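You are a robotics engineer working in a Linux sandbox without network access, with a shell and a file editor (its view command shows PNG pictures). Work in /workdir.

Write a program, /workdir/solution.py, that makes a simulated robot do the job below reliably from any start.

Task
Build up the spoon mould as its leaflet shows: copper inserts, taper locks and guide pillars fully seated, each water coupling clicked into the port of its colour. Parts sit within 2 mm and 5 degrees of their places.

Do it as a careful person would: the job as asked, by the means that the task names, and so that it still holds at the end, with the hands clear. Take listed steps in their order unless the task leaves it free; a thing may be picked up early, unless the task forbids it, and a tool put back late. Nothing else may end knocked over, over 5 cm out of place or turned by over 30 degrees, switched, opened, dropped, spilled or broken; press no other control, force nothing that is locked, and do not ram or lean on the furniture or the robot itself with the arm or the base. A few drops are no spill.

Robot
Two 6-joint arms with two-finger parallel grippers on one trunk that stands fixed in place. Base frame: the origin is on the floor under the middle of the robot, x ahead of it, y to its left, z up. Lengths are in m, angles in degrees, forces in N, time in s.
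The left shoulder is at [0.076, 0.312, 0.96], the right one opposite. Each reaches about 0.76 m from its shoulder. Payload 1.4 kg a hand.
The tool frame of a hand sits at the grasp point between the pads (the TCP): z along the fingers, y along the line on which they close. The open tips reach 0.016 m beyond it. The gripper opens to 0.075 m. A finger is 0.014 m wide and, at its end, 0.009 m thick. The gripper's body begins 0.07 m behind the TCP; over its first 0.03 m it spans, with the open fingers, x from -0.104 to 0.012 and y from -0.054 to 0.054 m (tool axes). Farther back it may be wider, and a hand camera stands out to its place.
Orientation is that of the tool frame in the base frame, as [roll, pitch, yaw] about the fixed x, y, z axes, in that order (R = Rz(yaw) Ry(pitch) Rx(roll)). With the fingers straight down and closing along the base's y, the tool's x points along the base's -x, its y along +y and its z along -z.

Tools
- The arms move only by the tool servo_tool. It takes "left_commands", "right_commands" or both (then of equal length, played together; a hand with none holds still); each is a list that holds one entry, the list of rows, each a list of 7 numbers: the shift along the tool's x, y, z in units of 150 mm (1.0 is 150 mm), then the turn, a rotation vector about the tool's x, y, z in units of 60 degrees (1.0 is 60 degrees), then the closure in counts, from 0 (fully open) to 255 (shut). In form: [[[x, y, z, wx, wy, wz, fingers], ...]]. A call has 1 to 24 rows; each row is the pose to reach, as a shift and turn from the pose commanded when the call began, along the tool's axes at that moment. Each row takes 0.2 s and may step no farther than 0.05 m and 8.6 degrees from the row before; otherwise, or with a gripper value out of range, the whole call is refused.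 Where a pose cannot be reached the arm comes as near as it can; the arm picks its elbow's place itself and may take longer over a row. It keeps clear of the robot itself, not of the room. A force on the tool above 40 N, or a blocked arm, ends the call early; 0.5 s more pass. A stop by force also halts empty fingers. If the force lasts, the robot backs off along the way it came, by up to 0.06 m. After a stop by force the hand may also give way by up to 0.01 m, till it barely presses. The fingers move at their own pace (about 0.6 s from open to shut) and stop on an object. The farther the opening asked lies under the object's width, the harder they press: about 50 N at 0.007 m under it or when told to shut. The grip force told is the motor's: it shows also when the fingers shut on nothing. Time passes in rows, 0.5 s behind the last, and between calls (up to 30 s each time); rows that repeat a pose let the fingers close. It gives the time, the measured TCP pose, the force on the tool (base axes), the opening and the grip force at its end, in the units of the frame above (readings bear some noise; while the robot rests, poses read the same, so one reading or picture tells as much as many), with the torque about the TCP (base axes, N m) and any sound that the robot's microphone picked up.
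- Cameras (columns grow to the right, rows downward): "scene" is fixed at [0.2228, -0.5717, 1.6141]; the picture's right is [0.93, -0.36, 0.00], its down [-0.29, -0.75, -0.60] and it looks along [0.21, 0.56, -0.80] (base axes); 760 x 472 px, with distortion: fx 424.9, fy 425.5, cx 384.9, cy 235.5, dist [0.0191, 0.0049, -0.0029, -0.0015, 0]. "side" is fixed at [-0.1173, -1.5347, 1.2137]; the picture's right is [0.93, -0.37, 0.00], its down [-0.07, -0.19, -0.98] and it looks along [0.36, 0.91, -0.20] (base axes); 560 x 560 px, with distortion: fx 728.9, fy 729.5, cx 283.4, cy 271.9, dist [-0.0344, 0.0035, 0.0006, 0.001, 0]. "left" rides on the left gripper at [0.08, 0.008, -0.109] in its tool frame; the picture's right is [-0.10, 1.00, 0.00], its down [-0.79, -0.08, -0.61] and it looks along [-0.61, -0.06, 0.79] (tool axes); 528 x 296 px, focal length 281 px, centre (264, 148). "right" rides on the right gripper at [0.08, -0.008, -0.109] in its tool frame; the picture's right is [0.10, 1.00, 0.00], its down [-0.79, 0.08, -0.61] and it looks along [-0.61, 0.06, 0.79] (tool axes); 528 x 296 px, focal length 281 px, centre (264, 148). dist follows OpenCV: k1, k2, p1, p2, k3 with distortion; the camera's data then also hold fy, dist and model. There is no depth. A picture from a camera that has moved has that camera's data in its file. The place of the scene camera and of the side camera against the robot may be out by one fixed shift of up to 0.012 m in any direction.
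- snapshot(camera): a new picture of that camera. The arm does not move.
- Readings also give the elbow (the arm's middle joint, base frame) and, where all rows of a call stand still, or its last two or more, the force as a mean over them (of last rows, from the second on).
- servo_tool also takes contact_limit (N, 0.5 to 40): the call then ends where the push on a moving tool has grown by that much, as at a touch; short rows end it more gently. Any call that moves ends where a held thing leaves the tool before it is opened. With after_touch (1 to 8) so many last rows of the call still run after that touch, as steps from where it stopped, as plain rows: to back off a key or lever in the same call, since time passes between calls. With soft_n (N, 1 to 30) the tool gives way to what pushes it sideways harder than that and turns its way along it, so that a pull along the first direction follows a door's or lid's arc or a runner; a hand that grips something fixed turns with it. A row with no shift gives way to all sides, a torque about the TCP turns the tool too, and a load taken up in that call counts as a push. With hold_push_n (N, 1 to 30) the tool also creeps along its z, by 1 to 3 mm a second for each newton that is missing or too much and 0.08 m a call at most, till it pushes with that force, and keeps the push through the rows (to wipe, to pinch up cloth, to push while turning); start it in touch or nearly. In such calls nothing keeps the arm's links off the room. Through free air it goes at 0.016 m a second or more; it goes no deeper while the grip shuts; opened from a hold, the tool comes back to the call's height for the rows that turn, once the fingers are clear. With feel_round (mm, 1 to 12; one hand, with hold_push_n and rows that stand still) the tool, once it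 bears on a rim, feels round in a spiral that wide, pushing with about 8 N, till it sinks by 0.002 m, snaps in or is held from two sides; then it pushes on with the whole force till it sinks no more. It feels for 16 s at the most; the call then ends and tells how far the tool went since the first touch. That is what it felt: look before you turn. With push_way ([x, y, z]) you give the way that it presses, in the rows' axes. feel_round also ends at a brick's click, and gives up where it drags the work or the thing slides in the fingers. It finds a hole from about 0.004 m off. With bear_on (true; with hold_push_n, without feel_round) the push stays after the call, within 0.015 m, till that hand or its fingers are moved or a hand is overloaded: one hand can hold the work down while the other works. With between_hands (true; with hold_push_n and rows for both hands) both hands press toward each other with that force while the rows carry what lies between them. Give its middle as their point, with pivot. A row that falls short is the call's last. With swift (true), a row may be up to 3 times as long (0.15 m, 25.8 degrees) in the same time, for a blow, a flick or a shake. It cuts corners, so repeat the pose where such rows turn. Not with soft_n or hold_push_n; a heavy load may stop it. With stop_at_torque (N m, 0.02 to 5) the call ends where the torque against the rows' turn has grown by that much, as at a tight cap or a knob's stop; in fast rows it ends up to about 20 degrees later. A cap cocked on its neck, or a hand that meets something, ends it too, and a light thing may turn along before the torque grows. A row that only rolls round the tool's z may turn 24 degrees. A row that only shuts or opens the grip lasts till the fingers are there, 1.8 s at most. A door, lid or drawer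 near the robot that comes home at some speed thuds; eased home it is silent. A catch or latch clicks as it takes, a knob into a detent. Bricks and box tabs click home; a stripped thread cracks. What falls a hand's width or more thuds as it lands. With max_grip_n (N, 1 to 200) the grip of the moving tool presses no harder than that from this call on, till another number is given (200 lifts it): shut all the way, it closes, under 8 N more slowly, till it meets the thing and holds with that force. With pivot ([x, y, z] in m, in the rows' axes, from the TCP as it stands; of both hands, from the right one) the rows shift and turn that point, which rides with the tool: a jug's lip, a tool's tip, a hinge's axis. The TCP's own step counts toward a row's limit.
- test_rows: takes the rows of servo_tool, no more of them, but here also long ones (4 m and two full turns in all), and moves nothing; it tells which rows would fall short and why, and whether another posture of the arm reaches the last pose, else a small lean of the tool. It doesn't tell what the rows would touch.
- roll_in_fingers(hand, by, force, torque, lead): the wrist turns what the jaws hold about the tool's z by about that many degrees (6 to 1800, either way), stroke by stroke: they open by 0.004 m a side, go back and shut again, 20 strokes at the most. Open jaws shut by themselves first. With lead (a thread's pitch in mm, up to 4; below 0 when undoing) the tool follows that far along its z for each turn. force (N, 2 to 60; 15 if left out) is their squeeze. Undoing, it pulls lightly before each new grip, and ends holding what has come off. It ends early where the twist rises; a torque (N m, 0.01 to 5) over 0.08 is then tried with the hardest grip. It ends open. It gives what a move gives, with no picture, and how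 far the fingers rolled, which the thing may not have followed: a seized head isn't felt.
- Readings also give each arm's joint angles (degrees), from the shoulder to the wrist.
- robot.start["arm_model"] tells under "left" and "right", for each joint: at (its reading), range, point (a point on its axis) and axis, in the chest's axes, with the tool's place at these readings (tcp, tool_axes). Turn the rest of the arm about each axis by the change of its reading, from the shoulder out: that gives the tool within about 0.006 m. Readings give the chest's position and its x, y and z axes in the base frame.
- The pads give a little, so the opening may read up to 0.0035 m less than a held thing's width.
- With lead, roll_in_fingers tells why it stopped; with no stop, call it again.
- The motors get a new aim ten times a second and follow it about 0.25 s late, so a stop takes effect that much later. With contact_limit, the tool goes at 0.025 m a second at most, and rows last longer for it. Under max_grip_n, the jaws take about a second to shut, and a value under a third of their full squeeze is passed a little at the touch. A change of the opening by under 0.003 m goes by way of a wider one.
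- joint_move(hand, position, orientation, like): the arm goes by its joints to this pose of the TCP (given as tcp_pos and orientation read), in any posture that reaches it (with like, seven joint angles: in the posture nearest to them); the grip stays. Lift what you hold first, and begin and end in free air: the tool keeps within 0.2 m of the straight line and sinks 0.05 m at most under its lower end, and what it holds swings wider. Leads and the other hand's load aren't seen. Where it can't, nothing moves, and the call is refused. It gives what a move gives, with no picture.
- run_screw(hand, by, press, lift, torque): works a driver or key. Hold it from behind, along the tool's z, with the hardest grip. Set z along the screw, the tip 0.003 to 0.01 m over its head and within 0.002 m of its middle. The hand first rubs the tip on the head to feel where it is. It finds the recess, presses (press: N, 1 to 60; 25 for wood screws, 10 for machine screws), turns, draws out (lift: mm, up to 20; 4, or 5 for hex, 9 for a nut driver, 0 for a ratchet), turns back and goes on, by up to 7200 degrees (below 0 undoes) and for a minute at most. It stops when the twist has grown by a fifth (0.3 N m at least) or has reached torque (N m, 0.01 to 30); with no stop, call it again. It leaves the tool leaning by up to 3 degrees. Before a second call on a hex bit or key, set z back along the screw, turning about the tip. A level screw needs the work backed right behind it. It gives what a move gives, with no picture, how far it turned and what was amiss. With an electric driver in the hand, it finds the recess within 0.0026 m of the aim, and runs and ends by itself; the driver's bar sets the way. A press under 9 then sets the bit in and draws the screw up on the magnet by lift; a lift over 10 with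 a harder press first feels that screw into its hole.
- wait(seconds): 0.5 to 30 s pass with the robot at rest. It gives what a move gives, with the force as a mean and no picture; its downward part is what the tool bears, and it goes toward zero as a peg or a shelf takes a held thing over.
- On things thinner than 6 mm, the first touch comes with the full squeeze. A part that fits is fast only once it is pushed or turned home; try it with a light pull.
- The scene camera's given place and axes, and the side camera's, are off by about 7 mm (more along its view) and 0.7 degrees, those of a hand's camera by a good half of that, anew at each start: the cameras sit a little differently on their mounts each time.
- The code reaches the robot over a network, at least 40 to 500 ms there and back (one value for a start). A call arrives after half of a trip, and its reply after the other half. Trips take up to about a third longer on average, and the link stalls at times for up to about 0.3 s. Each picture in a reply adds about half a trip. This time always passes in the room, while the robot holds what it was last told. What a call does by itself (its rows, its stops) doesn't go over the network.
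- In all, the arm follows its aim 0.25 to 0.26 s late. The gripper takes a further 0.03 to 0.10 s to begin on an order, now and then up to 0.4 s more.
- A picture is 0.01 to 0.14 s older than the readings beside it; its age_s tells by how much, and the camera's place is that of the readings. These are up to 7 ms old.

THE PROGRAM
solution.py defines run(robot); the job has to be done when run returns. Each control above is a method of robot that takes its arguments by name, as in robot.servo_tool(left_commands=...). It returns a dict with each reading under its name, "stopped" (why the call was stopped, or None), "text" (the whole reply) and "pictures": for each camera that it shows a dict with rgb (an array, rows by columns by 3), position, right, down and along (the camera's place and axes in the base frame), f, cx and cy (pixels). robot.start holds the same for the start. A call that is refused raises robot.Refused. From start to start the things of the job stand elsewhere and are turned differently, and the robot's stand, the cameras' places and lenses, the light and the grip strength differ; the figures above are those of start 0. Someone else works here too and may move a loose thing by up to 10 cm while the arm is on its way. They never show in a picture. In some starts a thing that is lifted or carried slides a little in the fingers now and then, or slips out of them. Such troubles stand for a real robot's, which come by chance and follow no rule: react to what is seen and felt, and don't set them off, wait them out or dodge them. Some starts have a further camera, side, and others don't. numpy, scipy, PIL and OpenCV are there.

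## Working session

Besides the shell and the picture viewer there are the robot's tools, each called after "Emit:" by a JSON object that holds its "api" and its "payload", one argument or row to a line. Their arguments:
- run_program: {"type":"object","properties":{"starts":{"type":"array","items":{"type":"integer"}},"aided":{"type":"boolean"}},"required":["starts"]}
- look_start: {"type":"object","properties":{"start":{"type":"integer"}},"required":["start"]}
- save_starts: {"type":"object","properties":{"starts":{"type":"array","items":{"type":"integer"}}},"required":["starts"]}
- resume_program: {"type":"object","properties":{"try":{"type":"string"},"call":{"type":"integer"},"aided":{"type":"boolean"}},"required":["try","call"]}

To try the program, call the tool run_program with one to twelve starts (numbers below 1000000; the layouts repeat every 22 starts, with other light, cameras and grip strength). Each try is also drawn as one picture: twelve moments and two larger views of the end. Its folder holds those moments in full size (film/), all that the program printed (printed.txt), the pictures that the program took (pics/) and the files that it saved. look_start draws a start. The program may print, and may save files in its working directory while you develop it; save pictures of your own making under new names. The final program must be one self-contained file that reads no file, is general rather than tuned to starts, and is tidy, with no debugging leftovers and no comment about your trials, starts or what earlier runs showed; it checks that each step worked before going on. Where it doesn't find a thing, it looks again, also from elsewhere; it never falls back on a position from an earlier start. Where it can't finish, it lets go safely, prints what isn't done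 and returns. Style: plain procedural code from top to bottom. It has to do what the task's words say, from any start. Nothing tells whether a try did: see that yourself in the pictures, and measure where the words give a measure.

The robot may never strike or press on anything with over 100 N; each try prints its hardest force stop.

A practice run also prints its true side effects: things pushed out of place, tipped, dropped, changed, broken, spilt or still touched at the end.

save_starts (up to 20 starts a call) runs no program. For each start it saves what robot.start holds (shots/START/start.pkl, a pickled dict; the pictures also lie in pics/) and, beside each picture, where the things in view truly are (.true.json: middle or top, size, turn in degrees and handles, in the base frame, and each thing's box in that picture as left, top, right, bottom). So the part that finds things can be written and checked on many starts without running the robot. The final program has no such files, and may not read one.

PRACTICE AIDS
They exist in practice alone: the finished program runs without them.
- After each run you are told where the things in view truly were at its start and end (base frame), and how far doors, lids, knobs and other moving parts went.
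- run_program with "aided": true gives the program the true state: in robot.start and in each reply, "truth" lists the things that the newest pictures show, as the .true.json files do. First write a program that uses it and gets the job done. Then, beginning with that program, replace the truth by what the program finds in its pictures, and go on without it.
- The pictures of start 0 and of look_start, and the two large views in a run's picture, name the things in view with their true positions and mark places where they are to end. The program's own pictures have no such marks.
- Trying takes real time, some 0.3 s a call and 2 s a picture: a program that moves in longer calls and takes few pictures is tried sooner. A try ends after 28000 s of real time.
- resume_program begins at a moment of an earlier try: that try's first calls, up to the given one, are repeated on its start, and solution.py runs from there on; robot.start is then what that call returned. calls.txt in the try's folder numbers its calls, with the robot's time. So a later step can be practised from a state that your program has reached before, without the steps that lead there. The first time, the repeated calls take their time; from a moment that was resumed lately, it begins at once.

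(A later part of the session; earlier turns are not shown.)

```bash
cd /workdir; cat src/7_find.py src/8_plan.py
```

```text
# ---------------------------------------------------------------- finding things on the table

UNSEEN, OTHER, GREEN, STEEL, COPPER, DARK, RED, BLUE = range(8)
SURE = 0.62
# For each kind: its colour, and points inside it (mm) that show in that colour from all sides.
COLOURS = {'insert': (COPPER, [(x, y, 13) for x in (-21, 0, 19) for y in (-10, 10)]),
           'lock': (DARK, [(0, 0, 7), (0, 0, 17), (0, 0, 26)]),
           'red': (RED, [(0, 0, 20), (0, 0, 24)]), 'blue': (BLUE, [(0, 0, 20), (0, 0, 24)]),
           'pillar': (STEEL, [(0, 0, 28), (0, 0, 66), (0, 0, 72)]), 'thick': (STEEL, [(0, 0, 28), (0, 0, 66), (0, 0, 72)])}


def tints(view):
    """Redness, blueness and brightness of each pixel, as logarithms."""
    c = np.log(cv2.GaussianBlur(view.rgb.astype(np.float32), (0, 0), 0.7) + 6)
    return np.dstack([c[..., 0] - c[..., 1], c[..., 2] - c[..., 1], c[..., 1]])


def table_grid(step, height=0.0):
    x, y = np.meshgrid(*(np.arange(a * MM, b * MM, step) for a, b in zip(TABLE_LOW, TABLE_HIGH)), indexing='ij')
    return np.c_[x.ravel(), y.ravel(), np.full(x.size, TABLE + height)]


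def in_sight(view, points, things):
    seen = (sample(view.free, project(view, points)) > 0) & (apply(inverse(view.pose), points)[:, 2] > 0.04)
    if seen.any():
        seen[seen] = ~hidden(things, points[seen], view.pose[:3, 3])
    return seen


def table_colour(views):
    """The table's tints in these views of one camera."""
    points, things = table_grid(0.01), scenery()
    points = points[points[:, 0] < 0.1]
    return np.median(np.vstack([sample(tints(view), project(view, points[in_sight(view, points, things)])) for view in views]), 0)


def label(view):
    """Sort a view's pixels by their colour against the table's."""
    red, blue, light = np.moveaxis(tints(view) - view.arm.table, 2, 0)
    view.labels = np.select([red > 0.75, (red < -0.2) & (blue - red > 0.55), (light < -1.05) & (np.abs(red) < 0.4) & (blue < 0.45),
                             (red > 0.24) & (blue < 0.04), (np.abs(red) > 0.3) | (np.abs(blue) > 0.3), red + blue > 0.09],
                            [RED, BLUE, DARK, COPPER, OTHER, STEEL], GREEN).astype(np.uint8)


def colours_at(views, points, things):
    """The colour that each view shows at each point."""
    found = np.zeros((len(views), len(points)), int)
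    for row, view in zip(found, views):
        seen = in_sight(view, points, things)
        columns, rows = project(view, points[seen]).round().astype(int).T
        row[seen] = view.labels[rows, columns]
    return found


def find_leaflet(views):
    """The leaflet's pose, from where the green of the table ends at its edges."""
    rims = [((0, y, 0), (0, 0, 5)) for y in range(-200, 201, 25)]
    rims += [((0, 210 * way, z), (0, -5 * way, 0)) for way in (1, -1) for z in range(8, 70, 12)]
    places, inward = np.array(rims).transpose(1, 0, 2) * MM
    things = [block(np.eye(4), *box) for box in [PLATE] + RACKS + NEIGHBOURS]
    middle = np.array([0.0, 0.15, 0.0])
    for limits, steps in (((9, 0.056, 0.16), (3, 0.008, 0.01)), ((2, 0.006, 0.015), (1, 0.002, 0.003))):
        grid = middle + np.stack(np.meshgrid(*map(span, limits, steps)), -1).reshape(-1, 3)
        poses = np.array([frame(rot_z(yaw) @ rot_y(LEAFLET_LEAN), (x, y, TABLE)) for yaw, x, y in grid])
        inner, outer = (colours_at(views, apply_each(poses, places + way * inward).reshape(-1, 3), things) for way in (1, -1))
        score = ((inner == STEEL) & (outer == GREEN)).reshape(len(views), len(grid), -1).sum((0, 2))
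        middle = grid[score.argmax()]
    S.log.append(('leaflet', middle, score.max())) #DEV
    return poses[score.argmax()]


def heart(kind):
    """The point of a part that shows its colour most surely."""
    return {'insert': 13, 'lock': 17, 'red': 22, 'blue': 22}.get(kind, 70) * MM * UP


def rests(kind, fallen):
    """The poses in which a part can rest with its heart above the origin."""
    if kind == 'insert':
        turns = [rot_x(90), rot_x(-90), rot_x(180), rot_y(90), rot_y(-90)] if fallen else [np.eye(3)]
    else:
        turns = [rot_y(tilt) for tilt in {'red': (62, 90, 118), 'blue': (62, 90, 118)}.get(kind, (94,))] if fallen else [np.eye(3)]
    poses = []
    for R in turns:
        middle, low = R @ heart(kind), (SHAPES[kind].points @ R.T)[:, 2].min()
        yaws = range(0, 360 if fallen else 180, 15) if fallen or kind == 'insert' else [0]
        poses += [frame(rot_z(yaw)) @ frame(R, -np.r_[middle[:2], low]) for yaw in yaws]
    return poses


def open_outline(shape, pose, things):
    """A part's outline without the edges that other things hide when it is near this pose."""
    def outline(eye):
        edges = shape.outline(eye)
        return edges[~hidden(things, apply(pose, edges[:, :3] * MM), apply(pose, eye * MM))]
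    return outline


def colour_share(views, kind, poses, things):
    """For each pose of a part, how well the views agree with its colour."""
    colour, probes = COLOURS[kind]
    points = apply_each(poses, np.array(probes) * MM)
    found = colours_at(views, points.reshape(-1, 3), things).reshape(len(views), len(poses), -1)
    return ((found == colour).sum((0, 2)) / ((found != UNSEEN).sum((0, 2)) + 0.5 * len(probes)))


def nearest_views(views, point, things, count):
    seeing = [view for view in views if in_sight(view, point[None], things)[0]]
    return sorted(seeing, key=lambda view: length(view.pose[:3, 3] - point))[:count]


def floor_under(points):
    """Height of what a part would rest on at these places."""
    heights = np.full(len(points), TABLE)
    for low, high in [BED, PLATE, MANIFOLD] + RACKS:
        heights[((points[:, :2] > np.array(low[:2]) * MM) & (points[:, :2] < np.array(high[:2]) * MM)).all(1)] = high[2] * MM
    return heights


def open_cells(step):
    """Places where a loose part may be."""
    cells = table_grid(step)
    sheet = apply(inverse(S.leaflet), cells)
    cells[:, 2] = floor_under(cells)
    return cells[(sheet[:, 0] < 0) | (np.abs(sheet[:, 1]) > 0.212)]


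def guesses(views, kind, fallen, things, cells):
    """Likely poses of a part of this kind over these cells, the best first."""
    shape, postures, colour = SHAPES[kind], rests(kind, fallen), COLOURS[kind][0]
    rises = np.array([apply(pose, heart(kind))[2] for pose in postures])
    found = colours_at(views, cells + UP * rises.mean(), things)
    cells = cells[(found == colour).sum(0) / ((found != UNSEEN).sum(0) + 0.5) > 0.4]
    tiles, best = np.floor(cells / [0.04, 0.04, 0.005]), []
    for tile in np.unique(tiles, axis=0):
        spots = cells[(tiles == tile).all(1)]
        near = nearest_views(views, spots.mean(0) + UP * rises.mean(), things, 6)
        poses = np.array([[shifted(posture, spot) for spot in spots] for posture in postures])
        shares = colour_share(views, kind, poses.reshape(-1, 4, 4), things).reshape(poses.shape[:2])
        for row, share in zip(poses, shares):
            good = share > max(0.35, 0.7 * shares.max())
            if near and good.any():
                middle = row[good][good.sum() // 2]
                outline = open_outline(shape, middle, things)
                support, count = sum(np.array(edge_scores(view, outline, middle, row[good] @ inverse(middle))) for view in near)
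                score = support / (count + 30)
                best.append((score.max(), row[good][score.argmax()]))
    return sorted(best, key=lambda pair: -pair[0])


def fit_part(views, kind, pose, things, loose=False):
    """Fit a resting part to the views; loose if it may lean on something."""
    middle = apply(pose, heart(kind))
    near = nearest_views(views, middle, things, 8)
    if not near:
        return Record(kind=kind, pose=pose, share=0.0, count=0, merit=0.0, colour=0.0, views=0)
    tip, rise = (8, 0.003) if loose else (0.1, 0.0005)
    found = fit(near, open_outline(SHAPES[kind], pose, things), pose, frame(p=middle), [tip, tip, 8, 0.004, 0.004, rise], (4, 3, 2, 2))
    found.kind, found.shape, found.views = kind, SHAPES[kind], len(near)
    found.colour = colour_share(views, kind, found.pose[None], things)[0]
    found.merit = found.share * found.count / (found.count + 20) * min(1, found.colour / 0.5)
    return found


def variants(kind, pose):
    """Other readings of the same edges: the other way round, or the other size of pillar."""
    centre = frame(p=UP * {'red': 0.023, 'blue': 0.023}.get(kind, SHAPES[kind].height / 2))
    turns = [rot_z(180), rot_x(180), rot_y(180)] if kind == 'insert' else [rot_x(180)]
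    poses = [pose] + [pose @ centre @ frame(R) @ inverse(centre) for R in turns]
    poses = [other for other in poses if lean(pose) > 20 or lean(other) < 20]
    return [(name, other) for name in (('pillar', 'thick') if kind == 'pillar' else (kind,)) for other in poses]


def find_parts(views, kind, fallen, count, cells):
    """Up to so many parts of a kind that no known part accounts for, the surest first."""
    things, found = scenery(), []
    candidates = [pose for score, pose in guesses(views, kind, fallen, things, cells) if score > 0.04]
    for _ in range(count + 10):
        bodies = [body for one in S.parts + found if one.pose is not None for body in part_blocks(one)]
        candidates = [pose for pose in candidates if clearance(apply(pose, SHAPES[kind].points), bodies, floor=-1) > -0.003]
        if not candidates or sum(one.merit > SURE for one in found) >= count:
            break
        close = [length(apply(pose, heart(kind)) - apply(candidates[0], heart(kind))) < 0.012 for pose in candidates]
        rivals = [pose for pose, near in zip(candidates, close) if near][:4]
        candidates = [pose for pose, near in zip(candidates, close) if not near]
        rough = max((fit_part(views, kind, pose, things, fallen) for pose in rivals), key=lambda one: one.merit)
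        if rough.merit > 0.3:
            fits = [fit_part(views, name, pose, things, fallen) for name, pose in variants(kind, rough.pose)]
            fits.sort(key=lambda one: -one.merit)
            fits[0].fits = fits #DEV
            found += fits[:1] if fits[0].merit > 0.4 else []
    return sorted(found, key=lambda one: -one.merit)


# ---------------------------------------------------------------- choosing grips and moves

GRIP_POINT = np.array([0.002, 0.0, 0.011])
GRIP_WIDTH = {'lock': 0.0265, 'red': 0.020, 'blue': 0.020, 'pillar': 0.016, 'thick': 0.020}
# Heights on a part (mm) for the middle of the pads, and what each costs. The first is used on fallen parts too.
PAD_HEIGHTS = {'insert': [(13, 0), (24.3, 0)], 'lock': [(18.5, 0), (23, 2), (30, 6)], 'red': [(23.5, 0), (29, 3)],
               'blue': [(23.5, 0), (29, 3)], 'pillar': [(54, 0.3), (45, 0), (64, 2)], 'thick': [(54, 0.3), (45, 0), (64, 2)]}
# How deep the hand has to take a part before it lets go, and what it costs not to take it all the way.
RELEASE_DEPTHS = {'insert': [(0.002, 0), (-0.002, 5)], 'lock': [(0.006, 0), (0.001, 3), (-0.003, 6)],
                  'red': [(0.014, 0), (0.006, 4)], 'blue': [(0.014, 0), (0.006, 4)],
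                  'pillar': [(0.026, 0), (0.012, 4)], 'thick': [(0.026, 0), (0.012, 4)]}
FIELD_LOW, FIELD_STEP, FIELD_SIZE = np.array([-0.46, -0.60, -0.048]), 0.004, (205, 290, 76)


def distance_field(things, field=None):
    """A grid of the distances to the nearest thing, up to 3 cm."""
    field = np.full(FIELD_SIZE, 0.03, np.float32) if field is None else field.copy()
    for thing in things:
        extent = np.abs(thing.inward[:3, :3].T) @ thing.half + 0.034
        low, high = (np.clip((thing.middle + way * extent - FIELD_LOW) / FIELD_STEP, 0, FIELD_SIZE).astype(int) for way in (-1, 1))
        cells = tuple(map(slice, low, high))
        field[cells] = np.minimum(field[cells], distances(thing, FIELD_LOW + FIELD_STEP * np.moveaxis(np.mgrid[cells], 0, -1)))
    return field


def room(field, poses, points, floor=TABLE):
    """For each pose, the smallest distance of these points to the table or a thing."""
    least = np.empty(len(poses))
    for first in range(0, len(poses), 500):
        placed = apply_each(poses[first:first + 500], points)
        near = map_coordinates(field, np.moveaxis((placed - FIELD_LOW) / FIELD_STEP, -1, 0), order=1, mode='nearest')
        least[first:first + 500] = np.minimum(near, placed[..., 2] - floor).min(1)
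    return least


def side_hold(spin, tilt, height):
    """The hand's pose in a part's frame, with the middle of the pads on its axis at this height (mm)."""
    R = hand_axes(spin, tilt)
    return frame(R, UP * height * MM - R @ GRIP_POINT)


def grips_for(kind, fallen):
    """The ways to hold a part. Each has the hand's poses that give the same hold, turned about the part's axis."""
    grips = []
    for i, (height, cost) in enumerate(PAD_HEIGHTS[kind]):
        tilts = list(range(-40, 76, 5))
        if fallen and i == 0:
            tilts += list(range(-180, -45, 10)) + list(range(80, 180, 10))
        for tilt in tilts:
            if kind == 'insert':
                grips += [Record(holds=[side_hold(spin, tilt, height)], width=width, cost=cost, note=(spin, tilt, height))
                          for spin, width in ((90, 0.062), (-90, 0.062), (0, 0.038), (180, 0.038))]
            else:
                grips.append(Record(holds=[side_hold(spin, tilt, height) for spin in range(0, 360, 15)],
                                    width=GRIP_WIDTH[kind], cost=cost, note=(tilt, height)))
    return grips


def opening_for(width):
    return min(0.075, width + 0.014)


def strain(arm, hands, width, field):
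    """How awkward each pose of the hand is: near to things, or to the end of the reach. Infinite if impossible."""
    q, spare = true_joints(arm, hands)
    cost = np.full(len(hands), np.inf)
    good = np.flatnonzero((spare.min(1) > 0) & (np.abs(hands[:, 2, 1]) < 0.2) & (hands[:, 2, 2] < -0.2))
    body = np.minimum(room(field, hands[good], BODY_POINTS * MM), 0.025)
    good, body = good[body > 0.002], body[body > 0.002]
    fingers = np.minimum(room(field, hands[good], fingers_at(width), TABLE - 0.006), 0.010)
    limits = np.maximum(0, 12 - spare[good][:, [0, 1, 3, 4, 5]]).sum(1)
    cost[good] = (((0.010 - fingers) / 0.005) ** 2 + ((0.025 - body) / 0.010) ** 2 + (np.maximum(0, 60 - q[good, 2]) / 12) ** 2
                  + (limits / 6) ** 2 + (hands[good, 2, 1] / 0.15) ** 2 + np.where(fingers < -0.001, np.inf, 0))
    return cost


def grip_strains(poses, grips, wanted, field, spare):
    """Strain and best hold for each pose of a part, arm and wanted grip, with the fingers this much wider than the part."""
    cost = np.full((len(poses), 2, len(grips)), np.inf)
    spin = np.zeros(cost.shape, int)
    widths = np.array([grip.width for grip in grips])
    for a, arm in enumerate(S.arms):
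        for width in set(widths):
            chosen = np.flatnonzero(wanted[a] & (widths == width))
            if len(chosen) and len(poses):
                hands = poses[:, None, None] @ np.array([grips[g].holds for g in chosen])
                each = strain(arm, hands.reshape(-1, 4, 4), min(0.075, width + spare), field).reshape(hands.shape[:3])
                cost[:, a, chosen], spin[:, a, chosen] = each.min(2), each.argmin(2)
    return cost, spin


def seat_costs(place, grips, field):
    """Cost, best hold and depth of seating a part, for each arm and grip."""
    depths, extras = np.array(RELEASE_DEPTHS[place.kind]).T
    poses = np.array([shifted(mouth_pose(place), -UP * depth) for depth in depths])
    cost, spin = grip_strains(poses, grips, np.ones((2, len(grips)), bool), field, 0.008)
    tilts = np.array([180 - lean(grip.holds[0]) for grip in grips])
    cost += extras[:, None, None] + np.abs(tilts - 20) / 40
    for a, arm in enumerate(S.arms):
        for g in np.flatnonzero(np.isfinite(cost[:, a]).any(0)):
            above = [shifted(mouth_pose(place), UP * 0.025) @ grips[g].holds[s] for s in spin[:, a, g]]
            cost[true_joints(arm, np.array(above))[1].min(1) <= 0, a, g] = np.inf
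    best = cost.argmin(0)
    return cost.min(0), np.take_along_axis(spin, best[None], 0)[0], depths[best]


def spare_poses(kind, fallen, field):
    """Poses in which a part may be set down on the free table before the robot, and what each costs."""
    postures = rests(kind, False) + ([pose for pose in rests(kind, True) if 80 < lean(pose) < 100] if fallen else [])
    postures = [shifted(pose, -apply(pose, UP * SHAPES[kind].height / 2) * [1, 1, 0]) for pose in postures]
    poses = np.array([shifted(pose, (x, y, TABLE)) for x in (-0.19, -0.163, -0.135, -0.09, -0.05)
                      for y in np.arange(-0.35, 0.281, 0.035) for pose in postures])
    gap = room(field, poses, SHAPES[kind].points, -1)
    return poses[gap > 0.012], (0.03 - gap[gap > 0.012]) / 0.012


def best_move(part, place, field, stops):
    """The first move of the cheapest way for a part into a place, or without one just out of the way.

    It may take up to so many stops on the table.
    """
    fallen = stops > 1
    grips = grips_for(part.kind, fallen)
    if part.in_hand is not None:
        spins = [0] if part.kind == 'insert' else range(0, 360, 15)
        grips.append(Record(holds=[frame(rot_z(spin)) @ inverse(part.in_hand) for spin in spins], width=part.width, cost=0))
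        grips[-1].note = 'held' #DEV
    grip_cost = np.array([grip.cost for grip in grips])
    pick, pick_spin = (x[0] for x in grip_strains(part.pose[None], grips, np.full((2, len(grips)), part.in_hand is None), field, 0.014))
    pick[[arm.held is part for arm in S.arms], -1] = 0
    pick += np.random.default_rng(part.takes).uniform(0, 1.5, pick.shape) * min(part.takes, 3) * (part.in_hand is None)
    onward, spin, depth = seat_costs(place, grips, field) if place else np.zeros((3, 2, len(grips)))
    goal = np.tile(mouth_pose(place) if place else np.eye(4), (2, len(grips), 1, 1))
    best = Record(cost=math.inf)
    for stop in range(0 if place else 1, stops + 1):
        if stop == 1:
            poses, pose_cost = spare_poses(part.kind, fallen, field)
            table, table_spin = grip_strains(poses, grips, np.isfinite(pick) | np.isfinite(onward) | (stops > 1), field, 0.014)
        if stop:
            pause = (table + onward + grip_cost).min((1, 2)) + pose_cost + (8 if part.kind in ('red', 'blue') else 4)
            choice = (table + pause[:, None, None]).argmin(0)
            onward, spin = (np.take_along_axis(x, choice[None], 0)[0] for x in (table + pause[:, None, None], table_spin))
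            goal = poses[choice]
        total = pick + grip_cost + onward
        a, g = np.unravel_index(total.argmin(), total.shape)
        if total[a, g] < best.cost:
            hold = grips[g].holds[pick_spin[a, g]]
            best = Record(cost=total[a, g], arm=S.arms[a], part=part, place=None if stop else place, depth=depth[a, g], hold=hold,
                          width=grips[g].width, goal=goal[a, g] @ grips[g].holds[spin[a, g]] @ inverse(hold))
            best.note = (stop, grips[g].note, round(pick[a, g], 1), round(onward[a, g], 1)) #DEV
        if best.cost < 6 + 4 * stop or not np.isfinite(pick).any() or not np.isfinite(onward).any():
            break
    return best


def choose_move(place):
    """The best next move towards filling a place, or None."""
    parts = [arm.held for arm in S.arms if arm.held]
    parts = parts or [part for part in S.parts if part.kind == place.kind and part.pose is not None and not part.seated]
    best = Record(cost=math.inf)
    for direct in (True, False):
        for part in parts if best.cost > 6 else []:
            move = best_move(part, place, distance_field(bodies(part), S.field), 0 if direct and not part.fallen else 1 + 2 * part.fallen)
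            move.cost += part.takes
            best = move if move.cost < best.cost else best
    return best if best.cost < math.inf else None
```

```bash
cd /workdir; cat src/9_look.py src/9_zdev.py
```

```text
# ---------------------------------------------------------------- looking round

# Views of the first look round: target x and y (mm), distance, steepness and swing.
SURVEY = {'left': [(-20, 30, 0.40, 55, 0), (-130, 170, 0.36, 72, -25), (-60, 260, 0.34, 65, 15), (90, 220, 0.32, 58, 5),
                   (-130, -60, 0.36, 62, 0), (70, 0, 0.33, 50, -10), (0, 60, 0.24, 30, 25), (-20, 100, 0.26, 38, -45)],
          'right': [(-20, -40, 0.40, 55, 0), (-130, -230, 0.36, 72, 25), (70, -260, 0.32, 58, -5), (-130, 0, 0.36, 62, 0),
                    (70, -80, 0.33, 50, 10), (0, -60, 0.24, 30, -25), (-20, -150, 0.26, 38, 45)]}


def locate_mould():
    """The mould's pose in the base frame, or None. The arms make way for the fixed cameras if they have to."""
    pictures = S.robot.start['pictures']
    for x, y, z, heading in ((0.25, 0.42, 1.0, 0), (0.10, 0.52, 1.05, 60), (0.22, 0.22, 1.08, 0), (0.36, 0.40, 1.08, -10), (0.25, 0.42, 1.0, 0)):
        for name in ('scene', 'side', 'left', 'right'):
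            pose = find_mould(make_view(pictures[name])) if name in pictures else None
            if pose is not None:
                return pose
        for arm in S.arms:
            joint_move(arm, backward(arm.side, frame(hand_axes(heading * arm.side, 5), [x, y * arm.side, z])))
        pictures = {name: S.robot.snapshot(camera=name)['pictures'][name] for name in pictures}
    return None


def learn_from(view, doubts):
    """Place a view by the mould in it, and calibrate its arm by that."""
    arm = view.arm
    view.pose = tool_pose(arm, view.q) @ arm.mount
    cover_fingers(view, 4)
    view.placed = sight_mould(view, doubts)
    if view.placed:
        floor = np.diag(np.r_[np.radians([0.15] * 3), [0.0007] * 3] ** 2)
        scatter = np.linalg.inv(view.placed.information + np.eye(6)) + floor
        arm.sights.append(Record(q=view.q, pose=view.pose, weight=np.linalg.inv(np.linalg.cholesky(scatter))))
        calibrate(arm)


def survey(arm):
    """Look at the mould and the table from all round, and calibrate an arm by the mould."""
    views, measured = [], False
    for x, y, *how in SURVEY[arm.name]:
        M = viewpoint(arm, np.array([x * MM, y * MM, TABLE / 2]), *how)
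        if M is not None:
            travel(arm, M)
            views.append(hand_view(arm, 0))
            measured = measured or measure_mount(arm, views)
            learn_from(views[-1], (8,) if len(arm.sights) < 2 else (0, 8))
    for view in views:
        if not view.placed:
            learn_from(view, (0, 3))
    arm.table = table_colour(views)
    for view in views:
        label(view)
    return views


def cover_hand(view, arm):
    """Take another arm's hand out of a view."""
    M, finger = tool_pose(arm), FINGER_POINTS + [0, arm.width / MM / 2, 0]
    for body in (finger, finger * [1, -1, 1], BODY_POINTS[BODY_POINTS[:, 0] <= 12], BODY_POINTS[BODY_POINTS[:, 0] > 12]):
        if apply(inverse(view.pose) @ M, body * MM)[:, 2].min() > 0.02:
            cover(view, apply(M, body * MM), 2)


def loose_parts():
    return [part for part in S.parts if part.pose is not None and not part.seated and part.in_hand is None]


def lose(part):
    part.last_spot, part.pose, part.in_hand, part.seated = part.pose[:3, 3], None, None, False


def notice_gaps(view, without):
    """Count the parts as lost that this view should show and does not."""
    for part in loose_parts():
        (colour, probes), things = COLOURS[part.kind], scenery(part)
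        shown = colours_at([view], apply(part.pose, np.array(probes) * MM), things)[0]
        if part is not without and UNSEEN not in shown and colour not in shown and length((part.pose - view.pose)[:3, 3]) < 0.45:
            found = fit([view], open_outline(part.shape, part.pose, things), part.pose, part.pose, [0.3, 0.3, 1, 0.003, 0.003, 0.002])
            note('   gap?', part.kind, part.pose[:2, 3] / MM, shown, round(found.share, 2), found.count) #DEV
            if found.share < 0.35 and found.count > 30:
                lose(part)


def placed_view(arm, subject=None):
    """A hand view that is put right by the mould in it, if enough of that shows. So is the arm's pose."""
    view = hand_view(arm)
    cover_hand(view, other_arm(arm))
    free = view.free.copy()
    if arm.held is not None:
        arm.held.pose = tool_pose(arm) @ arm.held.in_hand
    for part in S.parts:
        if part.pose is not None and not part.seated and apply(inverse(view.pose) @ part.pose, part.shape.points)[:, 2].min() > 0.02:
            cover(view, apply(part.pose, part.shape.points), 3)
    view.placed = sight_mould(view, (0, 3))
    view.edges, view.sighted, view.state = edge_pixels(view, mould_outline, np.eye(4))[1], S.log[-1], pickle.dumps([(p.pose, p.seated, p.in_hand) for p in S.parts]) #DEV
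    view.free = free
    if view.placed:
        arm.fix = view.pose @ inverse(tool_pose(arm) @ arm.mount) @ arm.fix
    label(view)
    notice_gaps(view, subject)
    return view


def look_at(target, distance, steepness, swings, subject=None):
    """Views of a spot by the nearer arm, or by the one that is at work if it is not much farther."""
    arm, views = min(S.arms, key=lambda one: length(shoulder_of(one) - target) + 0.15 * parked(one)), []
    for swing in swings:
        arm.closure = 0
        M = viewpoint(arm, target, distance, steepness, swing)
        if M is not None:
            travel(arm, M)
            views.append(placed_view(arm, subject))
    return views


def lost_parts():
    return [part for part in S.parts if part.pose is None]


def take_stock(views, cells, inspected):
    """Give the lost parts their poses where the views leave no doubt. Returns a spot that needs a closer look, or None."""
    for fallen in (False, True):
        doubts = []
        for kind in ('insert', 'lock', 'red', 'blue', 'pillar'):
            lost = [part for part in lost_parts() if part.kind.replace('thick', 'pillar') == kind]
            for found in find_parts(views, kind, fallen, len(lost), cells) if lost else []:
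                spot = apply(found.pose, UP * found.shape.height / 2)
                looked = any(length(spot - other) < 0.03 for other in inspected)
                part = next((part for part in lost if part.pose is None and part.kind == found.kind), None)
                note(f'   stock {found.kind} fallen={fallen} merit {found.merit:.2f} views {found.views} colour {found.colour:.2f} at', spot / MM, f'lean {lean(found.pose):.0f} looked={looked}', [round(f.merit, 2) for f in found.fits]) #DEV
                if part is not None and (found.merit > 0.56 if looked else found.merit > SURE and found.views > 1 and not fallen):
                    part.pose, part.fallen = found.pose, lean(found.pose) > 20
                elif part is not None and not looked:
                    doubts.append((found.merit, spot, part))
        doubts = [doubt for doubt in doubts if doubt[2].pose is None and doubt[0] > (0.45 if fallen else 0.5)]
        if doubts:
            return max(doubts, key=lambda doubt: doubt[0])[1]
    return None


def search_table(views):
    """Look until no part is lost, beginning round the spot where one was last."""
    inspected, visited, spots = [], [], open_cells(0.04)
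    cells = open_cells(0.003)
    for turn_number in range(10):
        around = lost_parts()[0].last_spot
        near = cells[:, 2] == TABLE if around is None else length(cells[:, :2] - around[:2]) < 0.125 + 0.06 * turn_number
        doubt = take_stock(views, cells[near], inspected) if views else None
        if not lost_parts():
            return
        if doubt is not None:
            inspected.append(doubt)
            views = views + look_at(doubt, 0.2, 50, (-30, 30))
            continue
        seen = sum(in_sight(view, spots + UP * 0.012, scenery()) * 1.0 for view in views) + np.zeros(len(spots))
        seen += sum(3 * (length(spots - spot) < 0.08) for spot in visited) + (0 if around is None else length(spots - around) / 0.06)
        visited.append(spots[seen.argmin()])
        views = views + look_at(visited[-1], 0.34, 65, (-20, 20))




import pickle,glob,json,sys,time,os,traceback
np.set_printoptions(precision=1,suppress=True,linewidth=190,legacy='1.25')
T0=time.time()
import resource
def note(*a): print(*a) if a[0].startswith(' ') else print(*a,f'[t={S.clock:.0f} real={time.time()-T0:.0f} cpu={time.process_time():.0f} m={resource.getrusage(0).ru_maxrss//1024} v={len(S.views)}]')
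def mark(views,part,pose):
    for v in views: v.marks=edge_pixels(v,part.shape.outline,pose)[1]
def keep(view):
    S.views.append(view)
    if len(S.views)>50:
        v=S.views[-36];v.image=v.ridges=v.labels=None
        if len(S.views)==51:
            for v in S.views[:16]: v.image=v.ridges=v.labels=None
    if time.process_time()>500 or S.clock>2200: raise TimeoutError('dev limit')
def surveyed():
    dump('S0.pkl')
    if os.path.exists('/workdir/survey_only'): raise TimeoutError('survey only')
def dump(name='S.pkl'):
    vs=[Record(**{k:x for k,x in vars(v).items() if k not in('image','ridges','labels')}) for v in S.views]
    for p in S.parts: p.shape=None
    pickle.dump({**{k:x for k,x in vars(S).items() if k not in('robot','field')},'views':vs},open(name,'wb'))
    for p in S.parts: p.shape=SHAPES[p.kind]
def revive(v):
    v.image=cv2.GaussianBlur(np.sqrt(v.rgb.astype(np.float32)*255),(0,0),.6);v.ridges=edge_field(v.image,.8,1.3)
    if getattr(getattr(v,'arm',None),'table',None) is not None: label(v)
def restore(f,live=True):
    for k,x in pickle.load(open(f,'rb')).items(): setattr(S,k,x)
    for p in S.parts: p.shape=SHAPES[p.kind]
    for v in S.views if live else []: revive(v)
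KIND={'cavity insert':'insert','guide pillar':'pillar','thick guide pillar':'thick','taper lock':'lock','blue water coupling':'blue','red water coupling':'red'}
def true_mould():
    M=inverse(S.base)
    if abs(bearing(M[:3,0]))>20: return frame(rot_z(-45),[.443,-.159,.78])
    return frame(None,[round((M[0,3]-.025)/.05)*.05+.025,round(M[1,3]/.05)*.05,.78])
def true_parts(n):
    th={};B=inverse(true_mould())
    for f in glob.glob(f'/workdir/shots/{n%22}/pics/*.true.json'):
        for t in json.load(open(f))['things']:
            if t['name'] in KIND: th[tuple(t['centre'])]=t
    return [Record(kind=KIND[t['name']],shape=SHAPES[KIND[t['name']]],seated=False,in_hand=None,takes=0,last_spot=None,fallen=bool(t['tilt']),tilt=t['tilt'],pose=B@frame(rot_z(t['yaw']),np.array(t['centre'])-[0,0,t['size'][2]/2])) for k,t in sorted(th.items())]
def said(reply):
    S.clock=reply['time_s']
    extra=[l for l in reply['text'].split('\n') if l and not l.startswith(('time_s','left_','right_','chest')) and 'joints allow' not in l and 'stops so far' not in l[:20] or 'stopped in' in l]
    if extra: print('   SAID',reply['time_s'],' | '.join(extra)[:300])
_run=run;_fill=fill
def fill(place):
    if place is S.places[0]: dump('S1.pkl')
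    _fill(place)
def run(robot):
    import contextlib
    with open('log.txt','w',buffering=1) as f,contextlib.redirect_stdout(f):
        try:
            if os.path.exists('/workdir/exp.py'): S.robot=robot;exec(open('/workdir/exp.py').read(),globals())
            else: _run(robot)
        except TimeoutError as e: print(e)
        except Exception: traceback.print_exc(file=f)
        finally: note('END');dump()
    L=open('log.txt').read().split('\n');print('\n'.join([l[:150] for l in L if l.startswith('Trying')][:4]+[l[:200] for l in L[-3:]]))
```

```bash
cd /workdir; cat src/9_work.py
```

```text
# ---------------------------------------------------------------- taking and seating a part

def see_held(arm, views):
    """Fits of the held part: as it sat in the fingers, and as it sits if it has slid."""
    part, hand = arm.held, tool_pose(arm)
    axes, pose = hand @ frame(p=GRIP_POINT), hand @ part.in_hand
    outline = open_outline(part.shape, pose, [block(np.eye(4), *box) for box in (PLATE, MANIFOLD)])
    moves = move_grid(axes, 0, 0, 0, span(0.002, 0.002), 0, span(0.002, 0.002))
    steady = search(views, outline, pose, moves, axes, [0.4, 0.4 * len(views) ** 2, 0.4, 0.0015, 0.001, 0.0015], 2)
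    moves = move_grid(axes, 0, span(36, 4), 0, span(0.018, 0.002), 0, span(0.018, 0.002))
    slid = search(views, outline, pose, moves, axes, [1, 3, 1, 0.003, 0.001, 0.003], 3)
    note('   held', *[x for f in (steady, slid) for x in (round(f.share, 2), f.count, untwist(inverse(axes) @ f.pose @ inverse(pose) @ axes) * np.repeat([57.3, 1000], 3))]); mark(views, part, steady.pose) #DEV
    steady.slid, slid.slid = False, True
    return slid if slid.share > steady.share + 0.15 and slid.count > 0.6 * steady.count else steady


def see_loose(part, views):
    """Correct a resting part's pose by new views of it. False if it is not there."""
    axes, outline = frame(p=apply(part.pose, heart(part.kind))), open_outline(part.shape, part.pose, scenery(part))
    tip, turns = 2 if part.fallen else 0.1, span(8, 4) if part.kind == 'insert' or part.fallen else 0
    spread = [tip, tip, 2, 0.0015, 0.0015, 0.0007 if views[0].placed else 0.0015]
    steady = fit(views, outline, part.pose, axes, spread, (6, 4, 3, 2, 2))
    moved = search(views, outline, part.pose, move_grid(axes, 0, 0, turns, span(0.012, 0.002), span(0.012, 0.002), 0), axes, spread, 3)
    found = moved if moved.share > steady.share + 0.15 else steady
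    colour = colour_share(views, part.kind, found.pose[None], scenery(part))[0]
    note('   loose', round(steady.share, 2), round(moved.share, 2), found.count, round(colour, 2), (found.pose - part.pose)[:3, 3] / MM, [bool(v.placed) for v in views]); mark(views, part, found.pose) #DEV
    there = found.share > 0.55 and found.count > 15 and (colour > 0.2 or COLOURS[part.kind][0] == STEEL)
    part.pose = found.pose if there else part.pose
    return there


def see_in_place(part, place, views):
    """How far a part stands above its seat, or None if it is not seen in its place."""
    depth, seat = SEAT_DEPTH[part.kind], seat_pose(place)
    whole = open_outline(part.shape, seat, scenery(part))
    moves = move_grid(seat, 0, 0, 0, 0, 0, np.arange(-0.001, depth + 0.003, 0.001))
    tip = 1.5 if part.kind == 'insert' else 0.3
    found = search(views, lambda eye: whole(eye)[whole(eye)[:, 2] > depth / MM - 0.1], seat, moves, seat, [tip, tip, 0.3, 0.0003, 0.0003, 0.003], 3)
    rise = (apply(found.pose, part.shape.points) - apply(seat, part.shape.points))[:, 2].mean()
    note('   in place', round(found.share, 2), found.count, 'rise', round(rise / MM, 1), 'lean', round(lean(found.pose), 1), (found.pose - seat)[:2, 3] / MM, [bool(v.placed) for v in views]); mark(views, part, found.pose) #DEV
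    if found.share < 0.6 or found.count < 15 or length((found.pose - seat)[:2, 3]) > 0.003:
        return None
    part.pose, part.fallen = found.pose, False
    return rise


def standoff(arm, hand, part):
    """A pose of the open hand above and behind its grip, clear of the part and with the part in view."""
    rise = max(0.035, apply(part.pose, part.shape.points)[:, 2].max() - apply(hand, fingers_at(0))[:, 2].min() + 0.012)
    points, things = hand_points(0.075 * (1 - arm.closure / 255)), scenery(part)
    least = min(0.008, 0.8 * clearance(apply(hand, points), things, floor=-1))
    for share in (1.0, 0.5, 0.0):
        way = UP * rise - hand[:3, 2] * [1, 1, 0] * 0.045 * share
        if min(clearance(apply(shifted(hand, way * step), points), things, floor=-1) for step in (0.25, 0.5, 0.75, 1)) > least:
            break
    return shifted(hand, way)


def close_in(arm, hand, tolerance):
    """Bring the open fingers round a part; back off and come again until they are where they should be."""
    before, bias = tool_pose(arm), np.zeros(6)
    for attempt in range(4):
        path = straight(arm, tool_pose(arm), hand)
        follow(arm, [q + bias for q in path], learning=0)
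        miss = apply(tool_pose(arm), GRIP_POINT) - apply(hand, GRIP_POINT)
        miss = np.abs([miss @ np.cross(hand[:3, 1], UP), miss @ hand[:3, 1], miss[2]])
        note('   at grip', miss / MM) #DEV
        if (miss < np.array(tolerance) * (1 + 0.25 * attempt)).all():
            return
        bias += 0.8 * (path[-1] - arm.q)
        follow(arm, [q + bias for q in straight(arm, hand, shifted(hand, (before - hand)[:3, 3] * 0.7))], learning=0)
    raise RuntimeError('the fingers did not get to the part')


def take(move):
    """Grip a part. False if it is not where it was."""
    arm, part = move.arm, move.part
    arm.closure = closure_for(opening_for(move.width))
    travel(arm, standoff(arm, part.pose @ move.hold, part))
    planned = part.pose
    if not see_loose(part, [placed_view(arm, part)]):
        lose(part)
        return False
    if length((part.pose - planned)[:3, 3]) > 0.008:
        return False
    part.takes += 1
    close_in(arm, part.pose @ move.hold, (0.004, 0.003, 0.0013) if part.kind == 'insert' else (0.0025, 0.003, 0.002))
    pads = frame(p=GRIP_POINT)
    error = untwist(inverse(pads) @ inverse(tool_pose(arm)) @ part.pose @ move.hold @ pads)
    set_grip(arm, 0)
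    note('   shut', arm.width) #DEV
    if not 0.6 * move.width < arm.width < move.width + 0.007:
        raise RuntimeError('the fingers did not close on the part')
    part.in_hand = pads @ twist(error * [0, 1, 0, 1, 0, 1]) @ inverse(pads) @ inverse(move.hold)
    arm.held, part.width = part, arm.width
    return True


def rise(arm, height):
    follow(arm, straight(arm, tool_pose(arm), shifted(tool_pose(arm), UP * height), 0.02))


def hover(arm, hand, point, height):
    """Bring a point of the hand this far above where it is to go, last by the shoulder alone."""
    q = reach(arm, hand)
    lift = np.array([0, 1, 0, 0, 0, 0]) / point_rates(arm, q, point)[2, 1]
    high = tool_pose(arm, q + lift * (height + 0.03))
    travel(arm, high)
    q = reach(arm, high)
    follow(arm, [q - lift * drop for drop in (0.012, 0.022, 0.03)])


def lower(arm, point, target):
    """Aim a point of the hand with the wrist, and let the shoulder lower it onto the target."""
    drop, start = settle(arm, point, target)[1] - arm.q[1], arm.q.copy()
    follow(arm, [start + [0, x, 0, 0, 0, 0] for x in (0.3 * drop, 0.6 * drop, drop, drop + 0.4, drop + 0.8)], learning=0)


def push(arm, hand, point, forces):
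    """Go straight to a pose and push a point of the hand down with one force after another, stirring a little.

    Yields how far the point is still above where it should be.
    """
    path = straight(arm, tool_pose(arm), hand, 0.005)
    follow(arm, path, learning=0)
    base = arm.aim
    for force in forces:
        force = min(force, most_push(arm, path[-1], point))
        aim = base + give(arm, path[-1], force, point) - give(arm, path[-1])
        stir = [aim + [0, 0, 0, a, b, 0] for a, b in ((0, 2), (2, 0), (0, -2), (-2, 0), (0, 0), (0, 0))]
        drive(arm, [(arm.aim + aim) / 2] + stir)
        short = apply(tool_pose(arm), point) - apply(hand, point)
        note(f'   push {force}', short / MM, S.log[-1][4]) #DEV
        yield short[2] + 0.0004 * force


def relax(arm):
    drive(arm, [(arm.aim + arm.q) / 2, arm.q])


def let_go(arm):
    """Open the fingers, draw back and return a view of the part."""
    part = arm.held
    relax(arm)
    arm.held, part.in_hand = None, None
    set_grip(arm, min(0.075, part.width + 0.011))
    follow(arm, straight(arm, tool_pose(arm), standoff(arm, tool_pose(arm), part)))
    return placed_view(arm, part)


def helper_view(arm, target):
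    """A view of the held part from the side, by the other hand's camera."""
    helper, hand = other_arm(arm), tool_pose(arm)
    helper.closure = 0
    M = viewpoint(helper, target, 0.32, 30, heading=bearing(hand[:3, 2] - hand[:3, 0]) + arm.side * 75)
    if M is None:
        return []
    travel(helper, M)
    view = placed_view(helper)
    park(helper)
    return [view] if view.placed else []


def bring(move, helped):
    """Carry the part over its goal and see how it sits in the fingers. False if that calls for a new plan."""
    arm, part, planned = move.arm, move.part, move.part.in_hand
    hover(arm, move.goal @ inverse(planned), planned[:3, 3], 0.02 if part.kind == 'insert' else 0.015)
    views = [placed_view(arm)]
    note('   hover', (part.pose - move.goal)[:3, 3] / MM, bool(views[0].placed), untwist(inverse(tool_pose(arm)) @ inverse(arm.fix) @ tool_pose(arm)) * np.repeat([57.3, 1000], 3)) #DEV
    found = see_held(arm, views)
    if helped or found.slid or found.share < 0.55:
        found = see_held(arm, views + helper_view(arm, move.goal[:3, 3] + UP * 0.02))
    if found.share < 0.45:
        raise RuntimeError('the part is not seen in the fingers')
    part.pose, part.in_hand = found.pose, inverse(tool_pose(arm)) @ found.pose
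    change = untwist(inverse(planned) @ part.in_hand)
    return length(change[:2]) < math.radians(3.5) and length(change[3:]) < 0.006


def set_down(move):
    arm, part = move.arm, move.part
    for short in push(arm, shifted(move.goal, -UP * 0.001) @ inverse(part.in_hand), part.in_hand[:3, 3], (2, 4, 6)):
        if short < 0.002:
            break
    part.pose, part.fallen = move.goal, lean(move.goal) > 20
    part.takes -= 1
    if not see_loose(part, [let_go(arm)]):
        lose(part)


def free_depth(move):
    """How deep the hand can take the part into its place before it meets something."""
    part, things = move.part, scenery(move.part)
    for depth in np.arange(SEAT_DEPTH[part.kind], move.depth, -0.001):
        hand = shifted(move.goal, -UP * depth) @ inverse(part.in_hand)
        if clearance(apply(hand, fingers_at(part.width + 0.011)), things) > 0.001 and clearance(apply(hand, BODY_POINTS * MM), things) > 0.005:
            return depth
    return move.depth


def seat(move):
    """Put the held part into its place and let go. False if it missed the opening and is still in the fingers."""
    arm, part, place = move.arm, move.part, move.place
    foot, depth = part.in_hand[:3, 3], free_depth(move)
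    aside = [(0, 0), (0, 0), (2, 0), (-2, 0), (0, 2), (0, -2)][place.misses % 6]
    S.settles = [] #DEV
    lower(arm, foot, (place.mouth + [*aside, 0]) * MM)
    note('   settle', S.settles, 'down', apply(tool_pose(arm), foot) / MM - place.mouth, 'lean', round(lean(tool_pose(arm) @ part.in_hand), 1), 'depth', round(depth / MM)) #DEV
    first = min(depth, 0.008)
    S.heard = ''
    entered = any(short < max(first - 0.0035, 0.0015) for short in push(arm, shifted(move.goal, -UP * first) @ inverse(part.in_hand), foot, (2, 5, 9)))
    if not entered:
        place.misses += 1
        rise(arm, 0.03)
        return False
    if depth > first + 0.001:
        coupling = part.kind in ('red', 'blue')
        forces = (8, 13, 19, 26) if coupling else (3, 7)
        for short in push(arm, shifted(move.goal, -UP * depth) @ inverse(part.in_hand), foot, forces):
            if 'snap' in S.heard if coupling else short < 0.0015:
                break
    relax(arm)
    if depth > 0.004 and 'snap' not in S.heard:
        view = placed_view(arm)
        found = see_held(arm, [view])
        note('   inside', found.pose[:3, 3] / MM - place.mouth, bool(view.placed)) #DEV
        if view.placed and found.share > 0.55 and found.pose[2, 3] > move.goal[2, 3] - 0.001:
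            place.misses += 1
            rise(arm, 0.03)
            return False
    part.pose = shifted(move.goal, -UP * depth)
    check_seat(part, place, let_go(arm))
    return True


def check_seat(part, place, view):
    """See whether a part is home, and press it home if it is not."""
    coupling = part.kind in ('red', 'blue')
    for force in (10, 18, 28, 0):
        views = [view] if view and view.placed else []
        level = views and abs(bearing([length((view.pose - part.pose)[:2, 3]), view.pose[2, 3] - 0.02])) < 38
        height = see_in_place(part, place, views) if level else None
        for swing in (-20, 30):
            if height is None or height > 0.0012:
                views += look_at(place.mouth * MM + UP * 0.01, 0.2, 28, [swing], part)
                height = see_in_place(part, place, views) if views else None
        if height is None:
            lose(part)
            return
        if height < 0.0015 and (not coupling or 'snap' in S.heard or force < 20):
            part.seated, place.part = True, part
            return
        view = press(part, force) if force else None


def press(part, force):
    """Press on a part's top with the shut fingertips. Returns a view of it afterwards, or None if it is out of reach."""
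    top, field = apply(part.pose, UP * part.shape.height), distance_field(bodies(part), S.field)
    tip = np.array([0.005, 0.0, 0.016])
    tilts, headings = (x.ravel() for x in np.meshgrid(range(0, 66, 5), range(0, 360, 15)))
    hands = np.array([frame(hand_axes(heading, tilt), top) @ frame(p=-tip) for tilt, heading in zip(tilts, headings)])
    costs = np.array([strain(arm, shifted(hands, -UP * 0.004), 0, field) + np.abs(tilts - 15) / 20 for arm in S.arms])
    if costs.min() == math.inf:
        return None
    arm, hand = S.arms[costs.min(1).argmin()], hands[costs.min(0).argmin()]
    arm.closure = 255
    hover(arm, hand, tip, 0.015)
    placed_view(arm, part)
    lower(arm, tip, top)
    list(push(arm, shifted(hand, -UP * 0.004), tip, (force / 2, force)))
    relax(arm)
    rise(arm, 0.02)
    arm.closure = closure_for(0.05)
    follow(arm, straight(arm, tool_pose(arm), standoff(arm, hand, part)))
    return placed_view(arm, part)


def recover():
    """After a stop or a slip: bring the aims back to the arms, open empty hands and lift them clear."""
    for arm in S.arms:
        if arm.aim is None:
            read(S.robot.wait(seconds=1))
            joint_move(arm, np.clip(arm.reading, JOINT_LOW, JOINT_HIGH))
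        if arm.held is not None and not holding(arm):
            arm.held.pose = tool_pose(arm) @ arm.held.in_hand
            lose(arm.held)
            arm.held = None
        if arm.held is None and tool_pose(arm)[2, 3] < 0.1:
            set_grip(arm, min(0.075, arm.width + 0.012))
        if tool_pose(arm)[2, 3] < 0.1:
            rise(arm, 0.04)


def carry_out(move):
    arm, part = move.arm, move.part
    note('MOVE', part.kind, part.pose[:2, 3] / MM, '->', move.goal[:2, 3] / MM, arm.name, round(move.cost, 1), move.note) #DEV
    if (arm.held or take(move)) and bring(move, move.place is not None and move.place.misses > 0):
        seat(move) if move.place else set_down(move)


def held_parts():
    return [arm.held for arm in S.arms if arm.held]


def attempt(step, *arguments):
    """Do a step, after getting clear if the last one went wrong. Returns what it returns, or None if it goes wrong."""
    try:
        if S.trouble:
            recover()
        S.trouble = False
        return step(*arguments)
    except (RuntimeError, S.robot.Refused) as trouble:
        print('Trying again:', trouble)
        S.trouble = True
        return None


def work_on(place):
    """One step towards filling a place. True if it is filled or nothing is left to try."""
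    if lost_parts() and not held_parts():
        search_table([])
    move = choose_move(place)
    if move is not None:
        carry_out(move)
    return move is None or place.part is not None


def empty_hands():
    """One step towards setting a held part down on the table. True once the hands are empty."""
    for part in held_parts():
        move = best_move(part, None, distance_field(bodies(part), S.field), 2)
        if move.cost < math.inf:
            carry_out(move)
    return not held_parts()


def repeat(step, times, *arguments):
    return any(attempt(step, *arguments) for _ in range(times))


def fill(place):
    repeat(work_on, 16, place)
    repeat(empty_hands, 4)


def inspect():
    """Look the mould over from both sides, and see to any part that is not home."""
    views = [view for y in (0.07, -0.07) for view in look_at(np.array([0, y, 0.01]), 0.26, 30, (-25, 25))]
    for place in [place for place in S.places if place.part]:
        part = place.part
        height = see_in_place(part, place, views)
        if height is None or height > 0.0015:
            part.seated, place.part, S.heard = False, None, 'snap'
            check_seat(part, place, None)
    return True


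def clear_hands():
    for arm in S.arms:
        park(arm)
    return True


def begin(robot):
    S.robot, S.places, S.arms = robot, new_places(), [new_arm('left', 1), new_arm('right', -1)]
    S.parts = [Record(kind=place.kind, shape=SHAPES[place.kind], pose=None, in_hand=None, width=0.0, fallen=False, seated=False,
                      takes=0, last_spot=None) for place in S.places]
    S.heard, S.trouble, S.caution = '', False, 0.045
    S.leaflet = frame(rot_y(LEAFLET_LEAN), (0.125, -0.04, TABLE))
    S.log, S.views, S.settles, S.clock = [], [], [], 0 #DEV
    read(robot.start)


def get_ready():
    mould = locate_mould()
    if mould is None:
        return False
    S.base = inverse(frame(rot_z(bearing(mould[:3, 0])), [*mould[:2, 3], PLATE_HEIGHT]))
    for arm in S.arms:
        calibrate(arm)
        joint_move(arm, rest_joints(arm))
    views = survey(S.arms[0]) + survey(S.arms[1])
    S.leaflet = find_leaflet(views)
    S.field = distance_field(fixtures())
    note('leaflet', S.log[-1][1:], 'mould', mould[:3, 3], [len(a.sights) for a in S.arms]) #DEV
    surveyed() #DEV
    search_table(views)
    S.caution = 0.03
    return True


def run(robot):
    begin(robot)
    if not get_ready():
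        print('Not done: the mould was not found.')
        return
    for _ in range(2):
        for place in S.places:
            if place.part is None:
                fill(place)
        repeat(inspect, 2)
        if all(place.part for place in S.places):
            break
    repeat(clear_hands, 3)
    empty = [place.kind for place in S.places if place.part is None]
    print('Not done: ' + ', '.join(empty) if empty else 'The mould is built up.')
```

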